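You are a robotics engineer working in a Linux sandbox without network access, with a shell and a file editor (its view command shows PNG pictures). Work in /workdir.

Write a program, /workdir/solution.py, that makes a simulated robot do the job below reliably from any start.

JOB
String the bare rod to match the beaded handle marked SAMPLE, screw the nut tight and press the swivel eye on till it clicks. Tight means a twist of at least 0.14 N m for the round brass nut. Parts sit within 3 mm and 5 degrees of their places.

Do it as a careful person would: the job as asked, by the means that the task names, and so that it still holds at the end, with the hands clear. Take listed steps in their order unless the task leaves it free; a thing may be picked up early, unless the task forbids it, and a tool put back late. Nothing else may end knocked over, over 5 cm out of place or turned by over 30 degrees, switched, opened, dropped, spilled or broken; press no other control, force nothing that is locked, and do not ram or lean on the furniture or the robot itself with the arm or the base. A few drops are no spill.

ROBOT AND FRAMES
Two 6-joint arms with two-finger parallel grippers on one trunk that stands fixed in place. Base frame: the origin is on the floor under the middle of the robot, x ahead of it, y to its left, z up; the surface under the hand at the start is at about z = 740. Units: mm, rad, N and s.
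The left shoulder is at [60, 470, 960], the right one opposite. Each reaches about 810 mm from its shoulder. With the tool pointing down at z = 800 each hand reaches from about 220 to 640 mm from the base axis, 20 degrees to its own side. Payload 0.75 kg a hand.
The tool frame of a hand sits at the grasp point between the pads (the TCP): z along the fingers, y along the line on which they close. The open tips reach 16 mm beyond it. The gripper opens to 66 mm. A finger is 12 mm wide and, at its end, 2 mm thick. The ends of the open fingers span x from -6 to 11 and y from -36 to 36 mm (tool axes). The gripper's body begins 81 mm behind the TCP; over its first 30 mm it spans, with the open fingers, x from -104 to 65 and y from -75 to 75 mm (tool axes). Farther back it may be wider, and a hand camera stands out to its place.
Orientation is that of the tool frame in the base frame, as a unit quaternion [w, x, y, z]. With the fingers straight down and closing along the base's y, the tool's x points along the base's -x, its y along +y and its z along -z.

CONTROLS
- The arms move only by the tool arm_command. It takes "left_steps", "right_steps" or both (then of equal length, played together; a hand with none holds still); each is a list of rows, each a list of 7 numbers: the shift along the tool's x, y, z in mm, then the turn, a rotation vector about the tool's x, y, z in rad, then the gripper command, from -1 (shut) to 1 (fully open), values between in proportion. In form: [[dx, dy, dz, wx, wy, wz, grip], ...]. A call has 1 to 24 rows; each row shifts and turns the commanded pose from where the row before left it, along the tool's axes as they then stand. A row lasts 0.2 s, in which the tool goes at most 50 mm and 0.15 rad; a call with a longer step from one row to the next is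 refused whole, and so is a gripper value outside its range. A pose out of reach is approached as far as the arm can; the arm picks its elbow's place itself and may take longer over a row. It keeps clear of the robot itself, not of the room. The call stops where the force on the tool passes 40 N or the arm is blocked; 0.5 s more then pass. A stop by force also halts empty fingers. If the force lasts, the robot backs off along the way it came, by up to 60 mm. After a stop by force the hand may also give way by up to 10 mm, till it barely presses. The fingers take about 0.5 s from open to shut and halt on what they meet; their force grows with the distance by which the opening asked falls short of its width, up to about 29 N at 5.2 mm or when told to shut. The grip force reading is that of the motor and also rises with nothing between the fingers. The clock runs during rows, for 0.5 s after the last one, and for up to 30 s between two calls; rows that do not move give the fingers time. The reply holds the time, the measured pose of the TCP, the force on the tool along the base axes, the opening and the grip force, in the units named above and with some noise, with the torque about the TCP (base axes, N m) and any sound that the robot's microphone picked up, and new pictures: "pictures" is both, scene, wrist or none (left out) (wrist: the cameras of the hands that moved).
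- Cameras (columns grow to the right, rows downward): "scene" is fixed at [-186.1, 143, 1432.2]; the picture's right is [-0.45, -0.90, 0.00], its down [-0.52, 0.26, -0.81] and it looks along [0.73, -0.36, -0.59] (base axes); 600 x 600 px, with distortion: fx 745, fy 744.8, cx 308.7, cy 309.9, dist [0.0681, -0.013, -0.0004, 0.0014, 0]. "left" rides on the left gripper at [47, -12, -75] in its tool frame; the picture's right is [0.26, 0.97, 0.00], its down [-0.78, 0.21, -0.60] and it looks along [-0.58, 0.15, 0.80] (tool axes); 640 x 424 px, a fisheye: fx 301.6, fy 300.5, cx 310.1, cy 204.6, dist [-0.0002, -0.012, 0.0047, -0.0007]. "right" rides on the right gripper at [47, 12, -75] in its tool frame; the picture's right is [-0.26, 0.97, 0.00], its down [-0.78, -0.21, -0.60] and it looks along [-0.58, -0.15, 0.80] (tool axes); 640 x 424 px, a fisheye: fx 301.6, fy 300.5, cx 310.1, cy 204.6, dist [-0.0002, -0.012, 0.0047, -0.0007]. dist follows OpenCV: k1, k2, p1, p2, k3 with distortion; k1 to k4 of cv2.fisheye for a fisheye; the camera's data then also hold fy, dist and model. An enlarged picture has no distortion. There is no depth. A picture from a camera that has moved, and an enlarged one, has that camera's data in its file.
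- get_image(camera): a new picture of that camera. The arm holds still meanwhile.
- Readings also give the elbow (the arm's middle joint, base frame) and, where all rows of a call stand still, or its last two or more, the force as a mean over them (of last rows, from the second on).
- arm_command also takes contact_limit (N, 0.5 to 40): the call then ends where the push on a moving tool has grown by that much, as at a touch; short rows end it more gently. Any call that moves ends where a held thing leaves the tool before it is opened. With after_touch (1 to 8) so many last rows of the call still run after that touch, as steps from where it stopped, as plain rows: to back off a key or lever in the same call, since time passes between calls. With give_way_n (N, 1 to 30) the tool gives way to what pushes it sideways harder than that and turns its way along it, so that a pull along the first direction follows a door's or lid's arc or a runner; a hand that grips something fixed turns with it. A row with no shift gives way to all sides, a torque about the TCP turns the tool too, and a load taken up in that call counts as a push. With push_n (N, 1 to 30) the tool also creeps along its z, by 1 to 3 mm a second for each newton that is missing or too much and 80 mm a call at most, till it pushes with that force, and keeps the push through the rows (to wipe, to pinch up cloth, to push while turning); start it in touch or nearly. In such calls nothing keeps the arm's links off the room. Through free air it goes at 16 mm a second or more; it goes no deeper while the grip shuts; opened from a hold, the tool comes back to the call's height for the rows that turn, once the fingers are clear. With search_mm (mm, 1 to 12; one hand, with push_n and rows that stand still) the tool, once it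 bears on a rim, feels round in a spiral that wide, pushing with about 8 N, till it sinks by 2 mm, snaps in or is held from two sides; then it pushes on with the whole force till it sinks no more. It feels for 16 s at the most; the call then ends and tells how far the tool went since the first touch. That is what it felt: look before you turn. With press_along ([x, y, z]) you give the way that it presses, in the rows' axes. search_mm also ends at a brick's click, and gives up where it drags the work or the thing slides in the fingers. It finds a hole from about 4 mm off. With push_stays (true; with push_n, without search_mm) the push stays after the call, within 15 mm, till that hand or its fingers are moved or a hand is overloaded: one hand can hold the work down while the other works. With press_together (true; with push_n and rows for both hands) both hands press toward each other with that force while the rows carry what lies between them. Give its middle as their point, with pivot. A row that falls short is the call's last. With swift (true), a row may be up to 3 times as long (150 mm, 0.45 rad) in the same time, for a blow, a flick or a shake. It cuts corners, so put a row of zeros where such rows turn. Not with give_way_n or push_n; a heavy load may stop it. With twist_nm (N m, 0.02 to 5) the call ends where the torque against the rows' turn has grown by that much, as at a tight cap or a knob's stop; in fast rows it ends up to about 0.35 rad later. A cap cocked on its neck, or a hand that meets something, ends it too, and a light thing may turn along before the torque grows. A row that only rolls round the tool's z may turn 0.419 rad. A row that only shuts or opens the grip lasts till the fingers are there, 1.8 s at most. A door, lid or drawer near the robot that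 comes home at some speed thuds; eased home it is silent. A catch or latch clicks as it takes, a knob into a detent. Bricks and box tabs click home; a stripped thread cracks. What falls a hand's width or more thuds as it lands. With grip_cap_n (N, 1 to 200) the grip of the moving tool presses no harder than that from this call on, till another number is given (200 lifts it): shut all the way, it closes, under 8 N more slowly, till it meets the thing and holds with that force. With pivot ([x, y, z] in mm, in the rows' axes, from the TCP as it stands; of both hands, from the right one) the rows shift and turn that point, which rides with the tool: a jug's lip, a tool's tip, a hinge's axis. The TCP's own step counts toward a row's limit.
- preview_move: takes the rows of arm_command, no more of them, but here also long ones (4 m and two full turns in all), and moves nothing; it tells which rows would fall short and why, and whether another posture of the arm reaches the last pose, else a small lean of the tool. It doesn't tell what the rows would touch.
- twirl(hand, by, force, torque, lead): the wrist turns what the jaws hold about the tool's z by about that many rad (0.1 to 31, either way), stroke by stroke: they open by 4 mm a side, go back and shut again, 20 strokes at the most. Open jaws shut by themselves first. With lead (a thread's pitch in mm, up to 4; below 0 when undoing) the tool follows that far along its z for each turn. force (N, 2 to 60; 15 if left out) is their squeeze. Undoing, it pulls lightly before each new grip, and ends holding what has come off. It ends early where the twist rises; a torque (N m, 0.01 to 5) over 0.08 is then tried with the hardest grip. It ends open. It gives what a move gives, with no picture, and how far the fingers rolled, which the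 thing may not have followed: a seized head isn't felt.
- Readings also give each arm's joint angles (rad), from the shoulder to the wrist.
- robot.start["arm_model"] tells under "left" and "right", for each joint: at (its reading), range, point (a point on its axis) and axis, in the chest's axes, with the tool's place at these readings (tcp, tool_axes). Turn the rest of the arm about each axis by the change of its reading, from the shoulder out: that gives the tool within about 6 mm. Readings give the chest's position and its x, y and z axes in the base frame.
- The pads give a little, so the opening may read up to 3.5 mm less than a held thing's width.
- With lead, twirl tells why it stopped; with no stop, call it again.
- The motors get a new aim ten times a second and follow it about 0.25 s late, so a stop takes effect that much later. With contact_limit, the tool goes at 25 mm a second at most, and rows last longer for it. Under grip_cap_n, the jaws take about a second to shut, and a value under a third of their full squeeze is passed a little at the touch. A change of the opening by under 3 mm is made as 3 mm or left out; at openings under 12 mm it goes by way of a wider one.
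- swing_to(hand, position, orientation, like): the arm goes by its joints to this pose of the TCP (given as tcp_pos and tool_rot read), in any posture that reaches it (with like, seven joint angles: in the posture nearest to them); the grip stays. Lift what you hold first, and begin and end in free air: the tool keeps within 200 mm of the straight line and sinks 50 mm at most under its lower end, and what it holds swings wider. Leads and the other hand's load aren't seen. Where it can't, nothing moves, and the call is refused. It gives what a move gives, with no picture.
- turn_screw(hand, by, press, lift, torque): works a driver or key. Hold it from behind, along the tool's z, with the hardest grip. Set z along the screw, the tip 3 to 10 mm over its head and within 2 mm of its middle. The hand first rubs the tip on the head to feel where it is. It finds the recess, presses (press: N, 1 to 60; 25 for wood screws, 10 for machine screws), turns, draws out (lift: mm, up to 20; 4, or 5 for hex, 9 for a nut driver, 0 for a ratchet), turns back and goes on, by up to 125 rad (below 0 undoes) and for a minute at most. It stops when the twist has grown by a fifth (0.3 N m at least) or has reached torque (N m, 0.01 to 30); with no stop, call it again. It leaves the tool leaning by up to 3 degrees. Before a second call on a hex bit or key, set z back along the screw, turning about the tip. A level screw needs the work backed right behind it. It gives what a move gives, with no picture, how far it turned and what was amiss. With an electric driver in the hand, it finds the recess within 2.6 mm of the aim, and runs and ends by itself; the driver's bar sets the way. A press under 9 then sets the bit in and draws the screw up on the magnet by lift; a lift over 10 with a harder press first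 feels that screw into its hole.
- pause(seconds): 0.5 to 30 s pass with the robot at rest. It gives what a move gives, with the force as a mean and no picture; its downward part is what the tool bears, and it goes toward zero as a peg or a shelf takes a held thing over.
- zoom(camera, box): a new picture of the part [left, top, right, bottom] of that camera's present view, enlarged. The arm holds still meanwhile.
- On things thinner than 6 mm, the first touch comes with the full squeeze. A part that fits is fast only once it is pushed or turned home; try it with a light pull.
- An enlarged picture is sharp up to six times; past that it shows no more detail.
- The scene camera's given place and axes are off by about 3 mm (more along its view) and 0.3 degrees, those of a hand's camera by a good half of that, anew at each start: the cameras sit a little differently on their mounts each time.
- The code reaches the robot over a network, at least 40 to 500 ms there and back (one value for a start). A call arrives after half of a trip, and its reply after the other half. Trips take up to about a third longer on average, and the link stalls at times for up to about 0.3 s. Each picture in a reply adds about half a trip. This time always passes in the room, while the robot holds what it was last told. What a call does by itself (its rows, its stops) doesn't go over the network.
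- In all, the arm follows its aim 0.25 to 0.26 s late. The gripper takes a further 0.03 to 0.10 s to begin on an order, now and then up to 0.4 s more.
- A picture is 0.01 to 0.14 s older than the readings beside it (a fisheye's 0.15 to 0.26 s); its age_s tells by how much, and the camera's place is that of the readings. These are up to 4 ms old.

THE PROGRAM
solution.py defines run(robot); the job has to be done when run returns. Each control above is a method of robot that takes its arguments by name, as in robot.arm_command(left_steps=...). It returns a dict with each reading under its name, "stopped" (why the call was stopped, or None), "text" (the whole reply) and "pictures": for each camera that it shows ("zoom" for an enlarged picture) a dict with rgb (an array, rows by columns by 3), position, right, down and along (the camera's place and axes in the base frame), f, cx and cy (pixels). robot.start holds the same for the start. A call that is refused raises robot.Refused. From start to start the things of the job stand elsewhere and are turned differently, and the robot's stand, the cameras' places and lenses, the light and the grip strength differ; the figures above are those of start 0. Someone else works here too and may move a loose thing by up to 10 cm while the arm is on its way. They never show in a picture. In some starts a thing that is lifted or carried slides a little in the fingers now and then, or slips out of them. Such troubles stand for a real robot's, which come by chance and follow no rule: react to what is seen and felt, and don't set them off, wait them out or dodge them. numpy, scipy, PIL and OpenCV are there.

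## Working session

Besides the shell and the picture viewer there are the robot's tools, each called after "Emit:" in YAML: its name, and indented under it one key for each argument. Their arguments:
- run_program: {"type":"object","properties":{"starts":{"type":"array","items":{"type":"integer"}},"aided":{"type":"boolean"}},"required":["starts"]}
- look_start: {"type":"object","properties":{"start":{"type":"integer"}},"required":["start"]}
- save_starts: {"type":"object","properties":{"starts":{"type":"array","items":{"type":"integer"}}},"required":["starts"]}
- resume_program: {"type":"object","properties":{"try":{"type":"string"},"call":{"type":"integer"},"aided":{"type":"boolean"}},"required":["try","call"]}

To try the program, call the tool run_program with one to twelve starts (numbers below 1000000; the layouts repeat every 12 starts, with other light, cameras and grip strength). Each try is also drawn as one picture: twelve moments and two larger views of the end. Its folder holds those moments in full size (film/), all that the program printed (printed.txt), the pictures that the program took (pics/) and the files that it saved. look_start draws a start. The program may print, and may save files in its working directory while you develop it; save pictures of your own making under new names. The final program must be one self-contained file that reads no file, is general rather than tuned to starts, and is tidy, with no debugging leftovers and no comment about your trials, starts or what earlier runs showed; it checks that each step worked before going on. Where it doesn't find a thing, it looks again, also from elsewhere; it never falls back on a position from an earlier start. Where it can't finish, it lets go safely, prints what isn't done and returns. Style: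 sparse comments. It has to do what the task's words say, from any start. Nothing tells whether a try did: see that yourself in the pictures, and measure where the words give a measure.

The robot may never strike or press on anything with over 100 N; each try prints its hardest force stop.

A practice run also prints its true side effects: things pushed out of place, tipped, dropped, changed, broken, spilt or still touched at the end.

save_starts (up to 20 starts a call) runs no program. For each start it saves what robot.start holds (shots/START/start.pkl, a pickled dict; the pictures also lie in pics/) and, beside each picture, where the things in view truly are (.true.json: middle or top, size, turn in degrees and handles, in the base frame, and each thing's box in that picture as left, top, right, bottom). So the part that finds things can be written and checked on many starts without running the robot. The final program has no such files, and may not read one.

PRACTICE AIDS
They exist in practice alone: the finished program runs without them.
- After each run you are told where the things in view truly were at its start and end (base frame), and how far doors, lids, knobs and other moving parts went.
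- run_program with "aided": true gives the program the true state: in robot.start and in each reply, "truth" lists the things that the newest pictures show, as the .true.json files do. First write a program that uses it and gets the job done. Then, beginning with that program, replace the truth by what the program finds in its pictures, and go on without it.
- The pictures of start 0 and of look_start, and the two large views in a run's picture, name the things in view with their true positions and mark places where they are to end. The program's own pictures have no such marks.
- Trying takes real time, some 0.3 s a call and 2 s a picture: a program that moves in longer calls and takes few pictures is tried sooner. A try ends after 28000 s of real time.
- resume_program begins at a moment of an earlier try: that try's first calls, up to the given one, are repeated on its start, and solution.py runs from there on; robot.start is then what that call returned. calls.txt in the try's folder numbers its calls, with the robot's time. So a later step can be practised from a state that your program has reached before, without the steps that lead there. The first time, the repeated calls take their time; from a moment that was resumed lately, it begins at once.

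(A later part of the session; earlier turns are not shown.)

View /workdir/tmp/a.png

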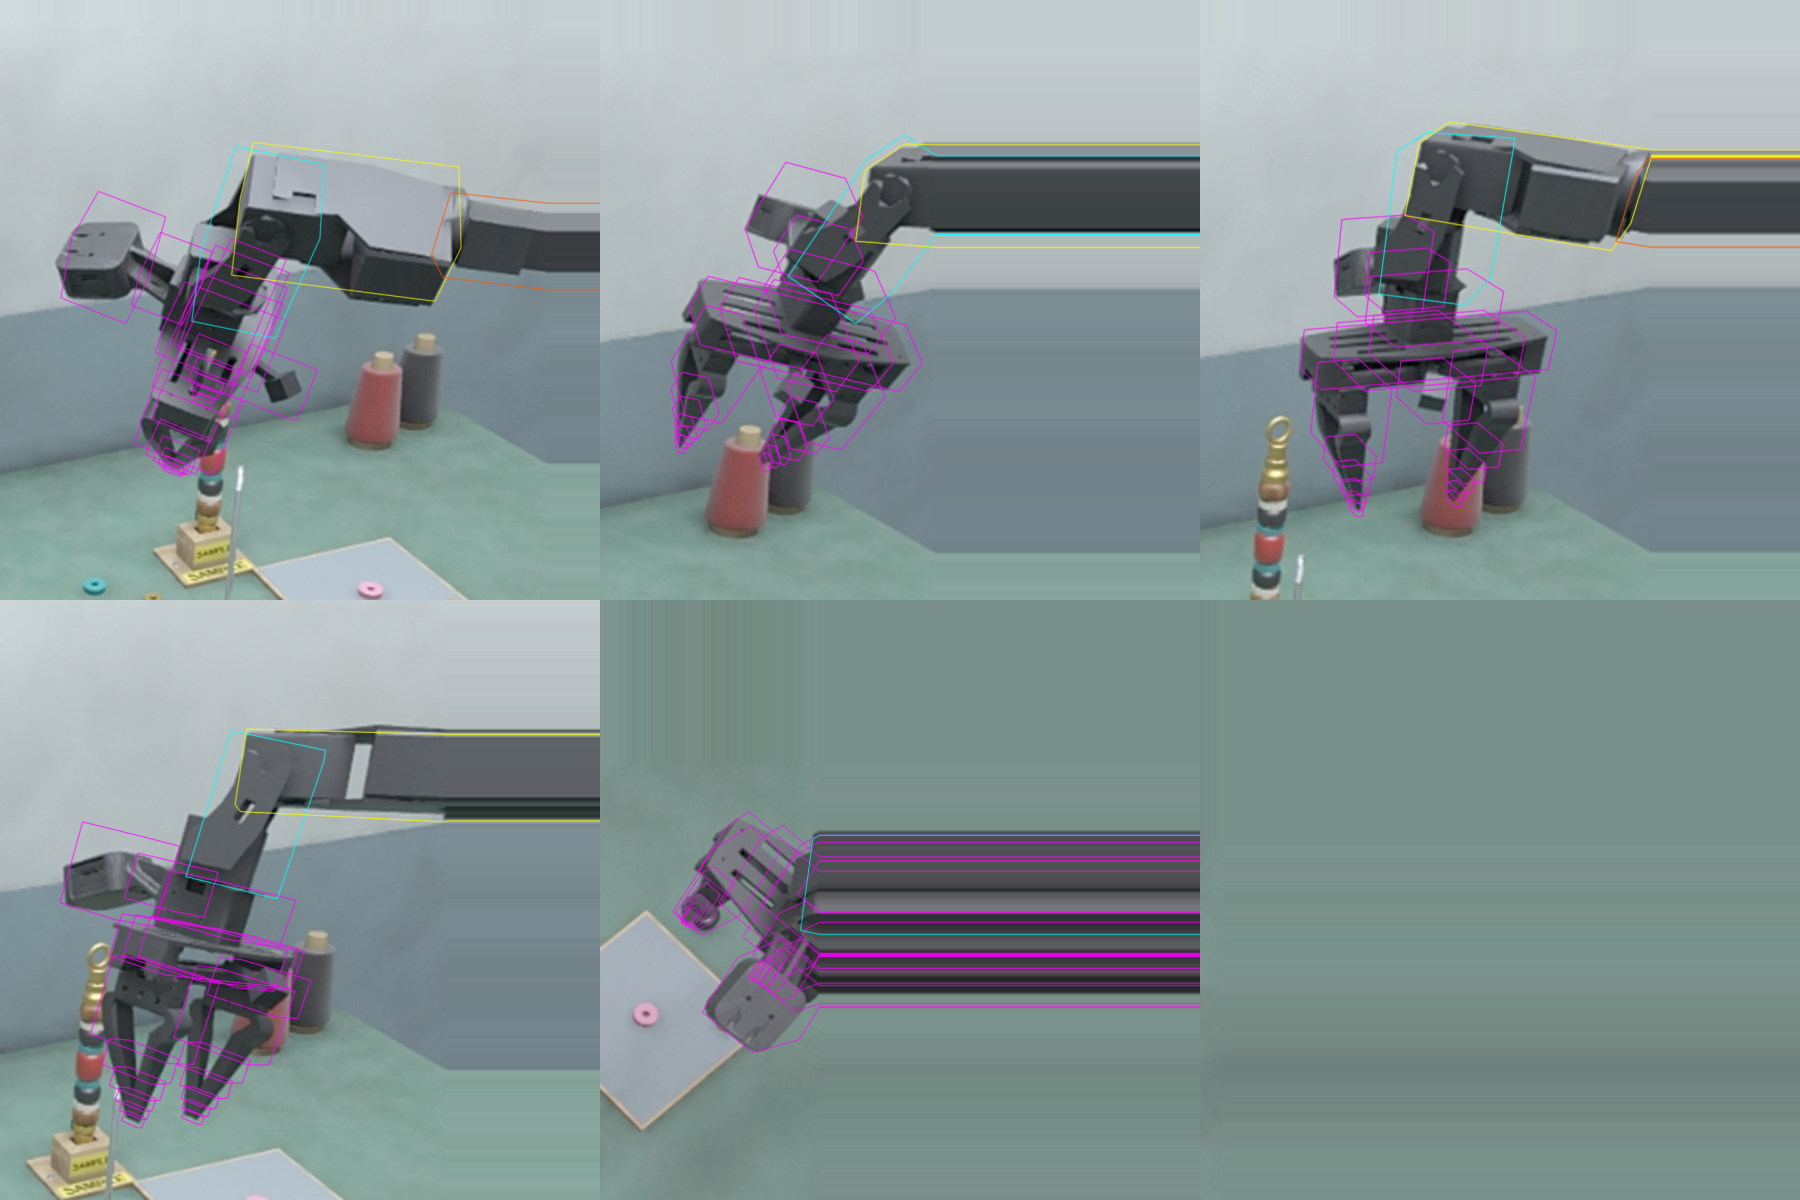

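```bash
cd /workdir && ls -la . src dev tmp runs && wc -l src/*.py dev/*.py
```

```text
.:
total 68
drwxr-xr-x  9 agent agent  4096 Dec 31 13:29 .
drwxr-xr-x 22 root  root   4096 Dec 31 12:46 ..
drwxr-xr-x  2 agent agent  4096 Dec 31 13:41 dev
-rwxr-xr-x  1 agent agent   720 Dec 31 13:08 mont.py
drwxr-xr-x  2 agent agent  4096 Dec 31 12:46 pics
drwxr-xr-x 13 agent agent  4096 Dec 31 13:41 runs
drwxr-xr-x 14 agent agent  4096 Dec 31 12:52 shots
-rw-r--r--  1 agent agent 24550 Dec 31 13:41 solution.py
drwxr-xr-x  2 agent agent  4096 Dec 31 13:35 src
drwxr-xr-x  3 agent agent  4096 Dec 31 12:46 start0
drwxr-xr-x  2 agent agent  4096 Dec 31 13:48 tmp

dev:
total 36
drwxr-xr-x 2 agent agent 4096 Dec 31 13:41 .
drwxr-xr-x 9 agent agent 4096 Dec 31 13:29 ..
-rw-r--r-- 1 agent agent 3590 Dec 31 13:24 base0.py
-rw-r--r-- 1 agent agent 1117 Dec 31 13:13 e1.py
-rw-r--r-- 1 agent agent 1765 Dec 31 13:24 e2.py
-rw-r--r-- 1 agent agent 1714 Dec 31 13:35 e3.py
-rw-r--r-- 1 agent agent 2512 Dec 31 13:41 e4.py
-rw-r--r-- 1 agent agent 1643 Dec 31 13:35 rec.py
-rw-r--r-- 1 agent agent 2981 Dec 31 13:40 vis.py

runs:
total 52
drwxr-xr-x 13 agent agent 4096 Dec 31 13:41 .
drwxr-xr-x  9 agent agent 4096 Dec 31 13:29 ..
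drwxr-xr-x  4 agent agent 4096 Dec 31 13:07 002_start0
drwxr-xr-x  4 agent agent 4096 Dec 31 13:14 003_start0
drwxr-xr-x  4 agent agent 4096 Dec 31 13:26 004_start0
drwxr-xr-x  4 agent agent 4096 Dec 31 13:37 005_start1
drwxr-xr-x  4 agent agent 4096 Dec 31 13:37 005_start10
drwxr-xr-x  4 agent agent 4096 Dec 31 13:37 005_start11
drwxr-xr-x  4 agent agent 4096 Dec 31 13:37 005_start2
drwxr-xr-x  4 agent agent 4096 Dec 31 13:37 005_start4
drwxr-xr-x  4 agent agent 4096 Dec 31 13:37 005_start8
drwxr-xr-x  4 agent agent 4096 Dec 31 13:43 006_start2
drwxr-xr-x  4 agent agent 4096 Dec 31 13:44 006_start4

src:
total 36
drwxr-xr-x 2 agent agent 4096 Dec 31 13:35 .
drwxr-xr-x 9 agent agent 4096 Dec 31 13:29 ..
-rw-r--r-- 1 agent agent 1621 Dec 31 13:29 a_head.py
-rw-r--r-- 1 agent agent 3663 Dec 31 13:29 b_cam.py
-rw-r--r-- 1 agent agent 9650 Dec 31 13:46 c_shapes.py
-rw-r--r-- 1 agent agent 2830 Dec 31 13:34 d_kin.py
-rw-r--r-- 1 agent agent 3409 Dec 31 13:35 e_arm.py

tmp:
total 9796
drwxr-xr-x 2 agent agent    4096 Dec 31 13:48 .
drwxr-xr-x 9 agent agent    4096 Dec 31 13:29 ..
-rw-r--r-- 1 agent agent    9190 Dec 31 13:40 E.pkl
-rw-r--r-- 1 agent agent    9190 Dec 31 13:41 E5.pkl
-rw-r--r-- 1 agent agent   14748 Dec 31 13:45 E6.pkl
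-rw-r--r-- 1 agent agent   21173 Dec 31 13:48 _sol.py
-rw-r--r-- 1 agent agent 1084117 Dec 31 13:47 a.png
-rw-r--r-- 1 agent agent 3624045 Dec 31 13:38 b.png
-rw-r--r-- 1 agent agent    3191 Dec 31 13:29 fits.pkl
-rw-r--r-- 1 agent agent    5909 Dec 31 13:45 o.txt
-rw-r--r-- 1 agent agent 2521839 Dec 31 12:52 sc0.png
-rw-r--r-- 1 agent agent 2670367 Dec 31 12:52 sc1.png
-rw-r--r-- 1 agent agent    1525 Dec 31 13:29 t1.py
-rw-r--r-- 1 agent agent    1260 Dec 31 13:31 t2.py
-rw-r--r-- 1 agent agent     972 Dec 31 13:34 t3.py
-rw-r--r-- 1 agent agent    2200 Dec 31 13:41 t4.py
-rw-r--r-- 1 agent agent    1862 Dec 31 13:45 t5.py
-rw-r--r-- 1 agent agent    1681 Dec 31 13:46 t6.py
-rw-r--r-- 1 agent agent     558 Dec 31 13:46 t7.py
-rw-r--r-- 1 agent agent    3144 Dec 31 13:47 t8.py
-rw-r--r-- 1 agent agent    2678 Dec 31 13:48 t9.py
-rw-r--r-- 1 agent agent     754 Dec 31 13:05 tab.py
   68 src/a_head.py
   81 src/b_cam.py
  190 src/c_shapes.py
   67 src/d_kin.py
   73 src/e_arm.py
   75 dev/base0.py
   26 dev/e1.py
   40 dev/e2.py
   27 dev/e3.py
   38 dev/e4.py
   36 dev/rec.py
   47 dev/vis.py
  768 total
```

```bash
cd /workdir && cat src/a_head.py src/b_cam.py src/c_shapes.py
```

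```text
"""Strings a bare rod like the SAMPLE handle, screws the nut tight and presses the swivel eye on."""
import cv2
import numpy as np
from scipy.spatial.transform import Rotation

UP = np.array([0.0, 0.0, 1.0])
BENCH = 740.0


def unit(v):
    v = np.asarray(v, float)
    return v / np.maximum(np.linalg.norm(v, axis=-1, keepdims=True), 1e-12)


def norm(v):
    return float(np.linalg.norm(v))


def turn(vector):
    return cv2.Rodrigues(np.asarray(vector, float))[0]


def turn_of(matrix):
    return Rotation.from_matrix(matrix).as_rotvec()


def angle(a, b):
    return float(np.arccos(np.clip(unit(a) @ unit(b), -1, 1)))


def swing(a, b):
    """The least rotation that takes direction a to direction b."""
    axis = np.cross(a, b)
    if norm(axis) < 1e-9:
        axis = np.cross(a, [0.6, 0.8, 0.1])
    return turn(unit(axis) * angle(a, b))


def heading(azimuth):
    return np.array([np.cos(azimuth), np.sin(azimuth), 0.0])


class Pose:
    def __init__(self, p, R=None):
        self.p = np.array(p, float)
        self.R = np.eye(3) if R is None else np.array(R, float)

    def __call__(self, points):
        return np.asarray(points, float) @ self.R.T + self.p

    def __matmul__(self, other):
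        return Pose(self(other.p), self.R @ other.R)

    def inverse(self):
        return Pose(-self.R.T @ self.p, self.R.T)

    def shifted(self, by):
        return Pose(self.p + by, self.R)

    def turned(self, R, about=None):
        about = self.p if about is None else about
        return Pose(about + R @ (self.p - about), R @ self.R)

    @property
    def z(self):
        return self.R[:, 2]


# ---------------------------------------------------------------- pictures

class View:
    """A picture with its camera model."""

    def __init__(self, picture, pose=None):
        self.rgb = np.ascontiguousarray(picture["rgb"], np.uint8)
        self.size = np.array(self.rgb.shape[1::-1])
        u, _, v = np.linalg.svd(np.column_stack([picture[k] for k in ("right", "down", "along")]))
        self.pose = pose or Pose(picture["position"], u @ v)
        self.f = np.array([picture["f"], picture.get("fy", picture["f"])])
        self.c = np.array([picture["cx"], picture["cy"]]) - PIXEL_ORIGIN
        self.fisheye = picture.get("model") == "fisheye"
        self.k = np.array(picture.get("dist", np.zeros(5)), float)
        self.layers = {}

    def project(self, points):
        c = (np.asarray(points, float) - self.pose.p) @ self.pose.R
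        k = self.k
        if self.fisheye:
            r = np.maximum(np.hypot(c[..., 0], c[..., 1]), 1e-9)
            t = np.minimum(np.arctan2(r, c[..., 2]), 1.7)
            t2 = t * t
            xy = c[..., :2] * (t * (1 + t2 * (k[0] + t2 * (k[1] + t2 * (k[2] + t2 * k[3])))) / r)[..., None]
        else:
            xy = c[..., :2] / np.maximum(c[..., 2:], 1.0)
            if k.any():
                x, y = xy[..., 0], xy[..., 1]
                r2 = np.minimum(x * x + y * y, 1.0)
                s = 1 + r2 * (k[0] + r2 * (k[1] + r2 * k[4]))
                xy = np.stack([x * s + 2 * k[2] * x * y + k[3] * (r2 + 2 * x * x),
                               y * s + 2 * k[3] * x * y + k[2] * (r2 + 2 * y * y)], -1)
        return xy * self.f + self.c

    def rays(self, pixels):
        xy = (np.asarray(pixels, float) - self.c) / self.f
        flat = xy.reshape(-1, 1, 2)
        if self.fisheye:
            flat = cv2.fisheye.undistortPoints(flat, np.eye(3), self.k)
        elif self.k.any():
            flat = cv2.undistortPoints(flat, np.eye(3), self.k)
        xy = flat.reshape(xy.shape)
        return unit(np.concatenate([xy, np.ones_like(xy[..., :1])], -1)) @ self.pose.R.T

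    def on_level(self, pixels, z):
        d = self.rays(pixels)
        return self.pose.p + d * (z - self.pose.p[2]) / np.minimum(d[..., 2:], -1e-3)

    def shows(self, pixels, margin=2):
        inside = np.all((pixels >= margin) & (pixels <= self.size - 1 - margin), -1)
        if self.fisheye:
            inside &= np.linalg.norm(pixels - self.size / 2, axis=-1) < self.size[0] / 2 - 12 - margin
        return inside

    def scale(self, point):
        """Pixels per millimetre at a point."""
        across = swing(UP, point - self.pose.p)[:, :2].T
        return float(np.sqrt(abs(np.linalg.det(self.project(point + across) - self.project(point))))) + 1e-6

    def slopes(self, blur):
        """Colour gradients along x and y, as step heights at the given blur."""
        level = max(0, int(round(2 * np.log2(max(blur, 1e-3)))))
        if level not in self.layers:
            sigma = 0.9 * 2 ** (level / 2)
            r, g, b = np.moveaxis(np.sqrt(self.rgb.astype(np.float32) + 6) * 20, -1, 0)
            soft = cv2.GaussianBlur(np.dstack([(r + g + b) / 3, r - g, (r + g) / 2 - b]), (0, 0), sigma)
            gain = np.hypot(sigma, 0.8) * 2.5 / 8
            self.layers[level] = [cv2.Sobel(soft, -1, dx, 1 - dx, scale=gain) for dx in (1, 0)]
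        return self.layers[level]


def sample(image, pixels):
    pixels = np.asarray(pixels, np.float32)
    grid = pixels if pixels.ndim == 3 else pixels.reshape(1, -1, 2)
    out = cv2.remap(image, grid, None, cv2.INTER_LINEAR, borderMode=cv2.BORDER_REPLICATE)
    return out.reshape(pixels.shape[:-1] + image.shape[2:])


PIXEL_ORIGIN = 0.5


# ---------------------------------------------------------------- shapes and their outlines

def circle(radius, z, count=64):
    a = np.arange(count) * 2 * np.pi / count
    c, s = np.cos(a), np.sin(a)
    return np.column_stack([radius * c, radius * s, np.full(count, z)]), np.column_stack([-s, c, 0 * a])


class Turned:
    """A convex turned part; the profile (radius, z) runs from the lower mouth of its bore to the upper."""
    free_turns = 2

    def __init__(self, profile, sharp=None, bore=3.3, sink=1.2):
        self.profile = np.array(profile, float)
        self.radius = self.profile[:, 0].max()
        self.foot, self.top = self.profile[0, 1], self.profile[-1, 1]
        self.height = self.top - self.foot
        self.extent = float(np.linalg.norm(self.profile, axis=1).max())
        self.bore, self.sink = bore, sink
        self.normals = unit(np.diff(self.profile, axis=0)[:, ::-1] * [1, -1])
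        self.sharp = np.ones(len(profile), bool) if sharp is None else np.isin(np.arange(len(profile)), sharp)
        rings = [circle(r, z) for r, z in self.profile]
        self.rings, self.tangents = np.array([r[0] for r in rings]), rings[0][1]

    def outline(self, eye):
        """Visible edges from eye (part's frame): points, tangents and whether each is on the silhouette."""
        radial = eye[0] * self.tangents[:, 1] - eye[1] * self.tangents[:, 0]
        n, start = self.normals, self.profile[:-1]
        front = n[:, :1] * (radial - start[:, :1]) + n[:, 1:] * (eye[2] - start[:, 1:]) > 0
        below, above = np.vstack([front[:1], front]), np.vstack([front, front[-1:]])
        rim = below != above
        crease = below & above & self.sharp[:, None]
        crease[[0, -1], ::2] = False
        i, j = np.nonzero(rim | crease)
        points, tangents, outer = [self.rings[i, j]], [self.tangents[j]], [rim[i, j]]
        away, bearing = np.hypot(eye[0], eye[1]) + 1e-9, np.arctan2(eye[1], eye[0])
        for k in np.nonzero(front.any(1) & ~front.all(1))[0]:
            a, b = self.profile[k], self.profile[k + 1]
            half = np.arccos(np.clip((a[0] + n[k, 1] / n[k, 0] * (a[1] - eye[2])) / away, -1, 1))
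            count = int(norm(b - a) * away / norm(eye) + 0.5)
            rz = a + (np.arange(count)[:, None] + 0.5) / max(count, 1) * (b - a)
            for side in (-half, half) if count else ():
                lift = np.array([heading(bearing + side), UP])
                points.append(rz @ lift)
                tangents.append(np.tile(unit(b - a) @ lift, (count, 1)))
                outer.append(np.ones(count, bool))
        for end, sign in ((0, -1), (-1, 1)):
            mouth, z = self.profile[end]
            over = sign * (eye[2] - z)
            if self.bore and over > 0:
                p, t = circle(self.bore, z - sign * self.sink, 24)
                through = p[:, :2] + (eye[:2] - p[:, :2]) * self.sink / (over + self.sink)
                seen = np.linalg.norm(through, axis=1) < mouth - 0.2
                points.append(p[seen])
                tangents.append(t[seen])
                outer.append(np.zeros(seen.sum(), bool))
        return np.vstack(points), np.vstack(tangents), np.concatenate(outer)


class Eye:
    """The swivel eye: a socket about the origin, open toward -z, under a ring in the xz plane."""
    free_turns = 3

    def __init__(self, radius=8.1, height=13.26, ring=10.3, wire=2.46, centre=18.46, chamfer=0.84, mouth=4.33):
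        h = height / 2
        self.socket = Turned([(mouth, -h), (radius - chamfer, -h), (radius, chamfer - h),
                              (radius, h - chamfer), (radius - chamfer, h), (0, h)], sharp=range(5), bore=0)
        self.radius, self.ring, self.wire, self.centre = radius, ring, wire, centre
        self.foot, self.top = -h, centre + ring + wire
        self.height = self.top - self.foot
        self.extent = self.top

    def outline(self, eye):
        points, tangents, outer = self.socket.outline(eye)
        core, along = (v[:, [0, 2, 1]] for v in circle(self.ring, 0, 48))
        core = core + self.centre * UP
        sight = unit(eye - points)
        offset = core[None] - points[:, None]
        ahead = np.maximum(np.einsum("ijk,ik->ij", offset, sight), 0)
        seen = ((offset ** 2).sum(-1) - ahead ** 2).min(1) > (self.wire + 0.1) ** 2
        aside = self.wire * unit(np.cross(along, eye - core))
        wire, along = np.vstack([core + aside, core - aside]), np.vstack([along, along])
        sight = unit(eye - wire)
        walk = wire[:, None] + sight[:, None] * np.arange(0, 36, 1.5)[:, None]
        in_socket = (np.hypot(walk[..., 0], walk[..., 1]) < self.radius + 0.2) & (abs(walk[..., 2]) < 0.2 - self.foot)
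        in_ring = np.hypot(np.hypot(walk[..., 0], walk[..., 2] - self.centre) - self.ring, walk[..., 1]) < self.wire - 0.1
        clear = ~(in_socket | in_ring).any(1)
        return (np.vstack([points[seen], wire[clear]]), np.vstack([tangents[seen], along[clear]]),
                np.concatenate([outer[seen], np.ones(clear.sum(), bool)]))


class Wires:
    """Straight edges that are always in sight."""
    free_turns = 3

    def __init__(self, segments, spacing=1.0):
        runs = [np.linspace(a, b, int(norm(np.subtract(b, a)) / spacing) + 3)[1:-1] for a, b in segments]
        self.points = np.vstack(runs)
        self.tangents = np.vstack([np.tile(unit(np.subtract(b, a)), (len(r), 1)) for r, (a, b) in zip(runs, segments)])

    def outline(self, eye):
        return self.points, self.tangents, np.ones(len(self.points), bool)


def finger_edges(opening):
    edges = np.array([[(8.8, 0, 16.0), (-0.7, -0.1, 15.4)], [(-0.6, -0.3, 15.3), (-9.0, 2.1, -9.0)],
                      [(8.65, 1.8, 16.0), (13.1, 9.8, -4.0)]]) + [0, opening / 2, 0]
    return Wires(np.vstack([edges, edges * [1, -1, 1]]), 0.7)


def mirrored(upper, **details):
    return Turned([(r, -z) for r, z in upper[::-1]] + upper, **details)


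def barrel(half):
    return mirrored([(13.5, half - 5.15), (12.46, half - 2.42), (10.15, half - 0.96), (6.35, half), (4.5, half)],
                    sharp=(0, 9))


SHAPES = {
    "bead": barrel(8.85),
    "long": barrel(14.7),
    "spacer": mirrored([(12.0, 3.1), (11.2, 3.9), (4.5, 3.9)]),
    "nut": mirrored([(10.0, 3.7), (9.2, 4.5), (4.0, 4.5)], sink=0.7),
    "cup": Turned([(4.5, -5.95), (8.15, -5.95), (11.5, -2.05), (11.5, 5.15), (10.7, 5.95), (4.5, 5.95)]),
    "eye": Eye(),
}


def edge_profile(view, pixels, normals, offsets, blur):
    """Height of the colour step across each normal at each offset along it."""
    grid = pixels[:, None] + normals[:, None] * offsets[:, None]
    gx, gy = (sample(g, grid) for g in view.slopes(blur))
    nx, ny = normals[:, None, :1], normals[:, None, 1:]
    across, along = ((gx * nx + gy * ny) ** 2).sum(-1), ((gx * ny - gy * nx) ** 2).sum(-1)
    return np.sqrt(np.maximum(across - 3 * along, 0))


def drawn(view, shape, pose):
    points, tangents, outer = shape.outline(pose.R.T @ (view.pose.p - pose.p))
    points = pose(points)
    pixels = view.project(points)
    normals = unit(view.project(points + 0.1 * tangents @ pose.R.T) - pixels)[:, ::-1] * [1, -1]
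    return points, pixels, normals, outer


def match_edges(view, shape, pose, reach):
    """For each outline point: its place, the offset to the edge in the picture (mm), a weight, and the offset's slope."""
    points, pixels, normals, outer = drawn(view, shape, pose)
    scale = view.scale(pose.p)
    span = max(reach * scale, 2.0)
    offsets = np.linspace(-span, span, 15)
    height = edge_profile(view, pixels, normals, offsets, span / 7)
    left, mid, right = height[:, :-2], height[:, 1:-1], height[:, 2:]
    merit = mid / (mid + 12) * ((mid >= left) & (mid > right)) * np.exp(-(offsets[1:-1] / span) ** 2)
    pick = np.arange(len(points)), merit.argmax(1)
    bend = np.maximum(2 * mid[pick] - left[pick] - right[pick], 1e-6)
    shift = offsets[1:-1][pick[1]] + np.clip((right[pick] - left[pick]) / (2 * bend), -0.5, 0.5) * span / 7
    weight = mid[pick] ** 2 / (mid[pick] ** 2 + 36) * (merit[pick] > 0) * view.shows(pixels)
    slope = np.einsum("kij,ij->ik", view.project(points + 0.1 * np.eye(3)[:, None]) - pixels, normals) / (0.1 * scale)
    return points, shift / scale, weight, slope


def fit(view, shape, pose, reaches=(3, 2, 1.4, 1, 0.7, 0.5, 0.35, 0.35), depth_slack=20.0, turn_slack=0.3):
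    """Moves a shape's pose until its outline lies on the picture's edges."""
    start = pose
    sight = unit(pose.p - view.pose.p)
    for reach in reaches:
        points, offset, weight, slope = match_edges(view, shape, pose, reach)
        axes = pose.R[:, :shape.free_turns]
        J = np.hstack([slope, np.cross(points - pose.p, slope) @ axes])
        noise = max(reach, 2 / view.scale(pose.p)) / 4
        prior = np.diag([1e-3] * 3 + [turn_slack ** -2] * shape.free_turns)
        prior[:3, :3] += np.outer(sight, sight) / depth_slack ** 2
        gone = np.concatenate([pose.p - start.p, cv2.Rodrigues(pose.R @ start.R.T)[0].ravel() @ axes])
        step = np.zeros(len(gone))
        for wide in (3, 1.5, 1):
            w = weight / (1 + ((offset - J @ step) / (wide * noise)) ** 2) ** 2 / (3 * noise) ** 2
            step = np.linalg.solve(J.T * w @ J + prior, J.T * w @ offset - prior @ gone)
        pose = Pose(pose.p + step[:3], turn(axes @ step[3:]) @ pose.R)
    return pose


def support(view, shape, pose):
    """The share of a shape's outline that lies on edges."""
    tolerance = max(0.15, 0.8 / view.scale(pose.p))
    _, offset, weight, _ = match_edges(view, shape, pose, 3 * tolerance)
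    return float(np.mean(weight * np.exp(-0.5 * (offset / tolerance) ** 2)))
```

```bash
cd /workdir && cat src/d_kin.py src/e_arm.py dev/rec.py dev/vis.py dev/e3.py
```

```text
# ---------------------------------------------------------------- kinematics

def about_z(a):
    c, s = np.cos(a), np.sin(a)
    return np.array([[c, -s, 0], [s, c, 0], [0, 0, 1]])


def about_y(a):
    c, s = np.cos(a), np.sin(a)
    return np.array([[c, 0, s], [0, 1, 0], [-s, 0, c]])


def wrap(a):
    return (a + np.pi) % (2 * np.pi) - np.pi


def leaning(azimuth, lean, roll=0.0):
    """Tool axes with the fingers down and leaning out toward an azimuth; unrolled, the camera trails."""
    return about_z(azimuth) @ about_y(np.pi - lean) @ about_z(roll)


class Linkage:
    """Joints: waist, upper arm from upright, elbow bend, forearm roll, wrist pitch, wrist roll."""

    def __init__(self, model, chest):
        point = np.array(model["point"])
        self.shoulder = point[1] + chest
        self.upper, self.fore = norm(point[3] - point[1]), norm(point[5] - point[3])
        self.hand = norm(model["tcp"] - point[5])
        kink = model["at"][3] - angle(point[3] - point[1], point[5] - point[3])
        self.limits = np.array(model["range"])[[0, 1, 3, 4, 5, 6]] + np.array([0, kink, -kink, 0, 0, 0])[:, None]
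        self.limits[2, 0] = 0.0

    def azimuth(self, point):
        return float(np.arctan2(point[1] - self.shoulder[1], point[0] - self.shoulder[0]))

    def distance(self, point):
        return norm(np.asarray(point)[:2] - self.shoulder[:2])

    def elbow(self, q):
        return self.shoulder + self.upper * (np.sin(q[1]) * heading(q[0]) + np.cos(q[1]) * UP)

    def pose(self, q):
        R = about_z(q[0]) @ about_y(q[1] + q[2])
        wrist = self.elbow(q) + self.fore * R[:, 2]
        R = R @ about_z(q[3]) @ about_y(q[4]) @ about_z(q[5])
        return Pose(wrist + self.hand * R[:, 2], R)

    def joints(self, pose, branch=1):
        """Joint angles for a pose with the wrist bent down (branch 1) or up (-1); None beyond reach."""
        x, y, z = pose.p - self.hand * pose.z - self.shoulder
        bend = (x * x + y * y + z * z - self.upper ** 2 - self.fore ** 2) / (2 * self.upper * self.fore)
        if abs(bend) > 1:
            return None
        bend, waist = np.arccos(bend), np.arctan2(y, x)
        lift = np.arctan2(np.hypot(x, y), z) - np.arctan2(self.fore * np.sin(bend), self.upper + self.fore * np.cos(bend))
        W = (about_z(waist) @ about_y(lift + bend)).T @ pose.R
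        return np.array([waist, lift, bend, np.arctan2(branch * W[1, 2], branch * W[0, 2]),
                         branch * np.arccos(np.clip(W[2, 2], -1, 1)), np.arctan2(branch * W[2, 1], -branch * W[2, 0])])

    def ease(self, q):
        """How far (rad) a posture is from the joint limits and from a straight wrist or elbow."""
        if q is None:
            return -1.0
        return float(min((q - self.limits[:, 0]).min(), (self.limits[:, 1] - q).min(), abs(q[4]) - 0.15))


# ---------------------------------------------------------------- arms

class Setback(Exception):
    """A step failed in a way that is worth another attempt."""


def between(a, b, share):
    return Pose(a.p + share * (b.p - a.p), a.R @ turn(share * turn_of(a.R.T @ b.R)))


class Arm(Linkage):
    # The joints' friction: how far (rad) an aim has to lead before a joint starts, backward and forward.
    LEAD = np.array([[-2, -14, -8, -5, -5, -3], [2, 3, 2, 5, 5, 3]]) * 1e-3

    def __init__(self, robot, name):
        super().__init__(robot.start["arm_model"][name], np.array(robot.start["chest position"]))
        self.robot, self.name = robot, name
        self.read(robot.start)
        self.aim = self.tool
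        self.grip = self.opening / 33 - 1
        self.mount = self.tool.inverse() @ View(robot.start["pictures"][name]).pose
        self.lens = robot.start["pictures"][name]

    def read(self, reply):
        w, x, y, z = reply[self.name + "_tool_rot"]
        self.tool = Pose(reply[self.name + "_tcp_pos"], Rotation.from_quat([x, y, z, w]).as_matrix())
        self.branch = 1 if reply[self.name + "_joint angles"][5] > 0 else -1
        self.force = np.array(reply[self.name + "_wrist_force"])
        self.opening = reply[self.name + "_opening"]
        self.reply = reply
        return reply

    def send(self, poses, **options):
        """Leads the aim through the poses; tells whether it got to the end."""
        for first in range(0, len(poses), 24):
            rows = []
            for pose in poses[first:first + 24]:
                step = self.aim.inverse() @ pose
                rows.append([float(v) for v in (*step.p, *turn_of(step.R), np.clip(self.grip, -1, 1))])
                self.aim = pose
            reply = self.read(self.robot.arm_command(**{self.name + "_steps": rows}, **options))
            if reply["stopped"] or "out of reach" in reply["text"]:
                self.aim = self.tool
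                return False
        return True

    def line(self, pose, step=12.0, rest=0, **options):
        count = int(max(norm(pose.p - self.aim.p) / step, norm(turn_of(self.aim.R.T @ pose.R)) / min(0.14, step / 150))) + 1
        return self.send([between(self.aim, pose, (i + 1) / count) for i in range(count)] + [pose] * rest, **options)

    def sweep(self, q, step=35.0):
        q0 = self.joints(self.aim, self.branch)
        for count in range(1, 200):
            poses = [self.pose(q0 + (q - q0) * i / count) for i in range(count + 1)]
            if all(norm(b.p - a.p) < step and norm(turn_of(a.R.T @ b.R)) < 0.14 for a, b in zip(poses, poses[1:])):
                return self.send(poses[1:] + poses[-1:])

    def look(self):
        return View(self.robot.get_image(camera=self.name)["pictures"][self.name])

    def zoom(self, point, radius):
        return zoom(self.robot, self.name, View(self.lens, self.tool @ self.mount), point, radius)


def zoom(robot, camera, view, point, radius):
    """An enlarged picture of the ball about a point."""
    rim = view.project(point + circle(radius, 0, 12)[0] @ swing(UP, point - view.pose.p).T)
    half = float(np.clip(np.ptp(rim, axis=0).max() / 2, 40, view.size.min() / 2 - 1))
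    middle = np.clip((rim.min(0) + rim.max(0)) / 2, half, view.size - half)
    box = [int(v) for v in (*(middle - half), *(middle + half))]
    return View(robot.zoom(camera=camera, box=box)["pictures"]["zoom"])




import pickle as _pickle, time as _time, traceback as _tb
np.set_printoptions(precision=2, suppress=True, linewidth=200)
_LOG = open('trace.txt', 'w')
def dbg(*a):
    print(*[round(float(v), 2) if isinstance(v, (float, np.floating)) else v for v in a], file=_LOG, flush=True)
class Rec:
    def __init__(s, robot):
        s._r = robot; s.start = robot.start; s.Refused = robot.Refused; s.n = 0; s.truth = robot.start.get('truth')
        s.log = [(0, 'start', {}, s._strip(robot.start))]; s.t = 0
    def _strip(s, r):
        d = {k: v for k, v in r.items() if k != 'pictures'}
        d['pictures'] = {c: {k: v for k, v in p.items() if k != 'rgb'} for c, p in (r.get('pictures') or {}).items()}
        return d
    def __getattr__(s, name):
        def call(**kw):
            s.n += 1
            try: r = getattr(s._r, name)(**kw)
            except s.Refused as e:
                dbg('  #', s.n, name, 'REFUSED', e); raise
            s.log.append((s.n, name, kw, s._strip(r))); s.t = r.get('t', s.t)
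            if r.get('truth'): s.truth = r['truth']
            extra = [l for l in r['text'].split('\n') if not l.startswith(('left_', 'right_', 't:', 'chest', 'stops so far')) and 'times; it has' not in l and l != 'taken' and 'joints allow' not in l]
            if extra: dbg('  #', s.n, name, *extra)
            return r
        return call
_run = run
def run(robot):
    global REC
    REC = Rec(robot); t = _time.time()
    try: _run(REC)
    except Exception:
        dbg(_tb.format_exc()); raise
    finally:
        dbg('real', _time.time() - t, 'cpu', _time.process_time()); _pickle.dump(REC.log, open('log.pkl', 'wb'))
import sys, json, glob, pickle, os
import numpy as np, cv2
from PIL import Image
np.set_printoptions(precision=2, suppress=True, linewidth=200)
_src = ''.join(open(f).read() for f in sorted(glob.glob('/workdir/src/*.py')))
open('/workdir/tmp/_sol.py', 'w').write(_src)
exec(compile(_src, '/workdir/tmp/_sol.py', 'exec'))
def pic(path):
    path = path[:-4] if path.endswith('.png') else path
    d = json.load(open(path + '.json')); d['rgb'] = np.asarray(Image.open(path + '.png').convert('RGB')); return d
def load(path): return View(pic(path))
def overlay(view, items, size=None, crop=None):
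    im = view.rgb.copy(); k = 2
    im = cv2.resize(im, None, fx=k, fy=k, interpolation=cv2.INTER_CUBIC)
    for shape, pose in items:
        _, px, _, outer = drawn(view, shape, pose)
        for p, o in zip((px + 0.5) * k - 0.5, outer):
            if np.abs(p).max() < 5000: cv2.circle(im, (int(p[0] * 16), int(p[1] * 16)), 40, (255, 0, 255) if o else (0, 255, 255), -1, cv2.LINE_AA, 4)
    if crop:
        c = view.project(items[0][1].p) * k; r = crop * view.scale(items[0][1].p) * k
        im = cv2.getRectSubPix(im, (int(2 * r), int(2 * r)), tuple(float(x) for x in c))
    if size: im = cv2.resize(im, (size, int(size * im.shape[0] / im.shape[1])), interpolation=cv2.INTER_AREA)
    return im
def label(im, text):
    im = np.ascontiguousarray(im)
    for i, t in enumerate(text.split('\n')):
        cv2.putText(im, t, (3, 13 + 14 * i), 0, 0.42, (0, 0, 0), 3, cv2.LINE_AA); cv2.putText(im, t, (3, 13 + 14 * i), 0, 0.42, (255, 255, 0), 1, cv2.LINE_AA)
    return im
def mosaic(ims, cols, out='/workdir/tmp/a.png'):
    h = max(i.shape[0] for i in ims); w = max(i.shape[1] for i in ims)
    W = np.zeros((h * -(-len(ims) // cols), w * cols, 3), np.uint8)
    for k, i in enumerate(ims): W[k // cols * h:k // cols * h + i.shape[0], k % cols * w:k % cols * w + i.shape[1]] = i
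    Image.fromarray(W).save(out)
KINDS={'brass end cup':('cup','brass'),'brown bead':('bead','brown'),'black bead':('bead','black'),'yellow bead':('bead','yellow'),'long red bead':('long','red'),'cream spacer':('spacer','cream'),'teal spacer':('spacer','teal'),'pink spacer':('spacer','pink'),'round brass nut':('nut','brass'),'swivel eye':('eye','brass')}
def truth_of(d):
    T={}
    for n,name,kw,r in pickle.load(open(d+'/log.pkl','rb')):
        for t in r.get('truth') or []:
            if not any(k[0]==t['name'] and norm(np.array(k[1])-t['centre'])<5 for k in T): T[t['name'],tuple(t['centre'])]=t
    return list(T.values())
def pics_of(d):
    """(file, camera, last reading) for each picture after the start"""
    fs=[f for f in sorted(glob.glob(d+'/pics/*.png'),key=lambda f:int(os.path.basename(f).split('_')[0])) if '/000_' not in f]; out=[]; last=None
    for n,name,kw,r in pickle.load(open(d+'/log.pkl','rb')):
        if 'right_tcp_pos' in r: last=r
        if name in ('zoom','get_image') and len(out)<len(fs): out.append((fs[len(out)],kw['camera'],dict(last,n=n)))
    return out
def run(robot):
    L, R = Arm(robot, 'left'), Arm(robot, 'right')
    things = {}
    def note():
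        for t in robot.truth: things[t['name'], tuple(t['centre'])] = t
    def go(a, az, r, z, lean, roll=0):
        p = a.shoulder + r * heading(az); p[2] = z
        assert a.sweep(a.joints(Pose(p, leaning(az, lean, roll))))
        a.look(); note()
    note()
    for a in (L, R): a.line(a.aim.shifted(UP * max(0, 1060 - a.aim.p[2]) - 60 * heading(a.azimuth(a.aim.p))), 30)
    go(L, 0.4, 280, 1080, 0); go(R, -0.5, 250, 1080, 0)
    sc = View(robot.get_image(camera='scene')['pictures']['scene']); note()
    for box in ([0, 0, 320, 320], [280, 0, 600, 320], [0, 280, 320, 600], [280, 280, 600, 600]):
        robot.zoom(camera='scene', box=box); note()
    for (n, c), t in list(things.items()):
        if 'rod' in n: rod = np.array(c)
        if any(k in n for k in ('bead', 'spacer', 'cup', 'nut', 'eye')) and 'board' not in n and sc.shows(sc.project(np.array(c))):
            zoom(robot, 'scene', sc, np.array(c), 40)
    zoom(robot, 'scene', sc, rod, 135); zoom(robot, 'scene', sc, rod + [185, -85, 15], 145)
    go(R, -0.3, 380, 1080, 0, -0.3); go(R, 0.0, 480, 1060, 0.15); go(R, 0.55, 520, 1060, 0.25, 0.5); go(R, 0.9, 420, 1080, 0, 0.8); go(R, 0.5, 280, 1080, 0, 0.4)
    az, r = R.azimuth(rod), R.distance(rod); tip = rod + 112 * UP
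    go(R, az, r - 120, 1040, 0.3); R.zoom(rod, 130); R.zoom(rod + [185, -85, 15], 145)
    go(R, az, r, 1030, 0.25); R.zoom(tip - 15 * UP, 25)
    go(R, az, r, 1010, 0.6); R.zoom(tip - 15 * UP, 25)
    go(R, az, r - 60, 1060, 0.5); go(R, -0.5, 250, 1080, 0)
    go(L, -0.9, 420, 1080, 0, -0.8); go(L, -0.7, 520, 1060, 0.25, -0.5); go(L, -0.4, 400, 1060, 0.1, -0.3)
```

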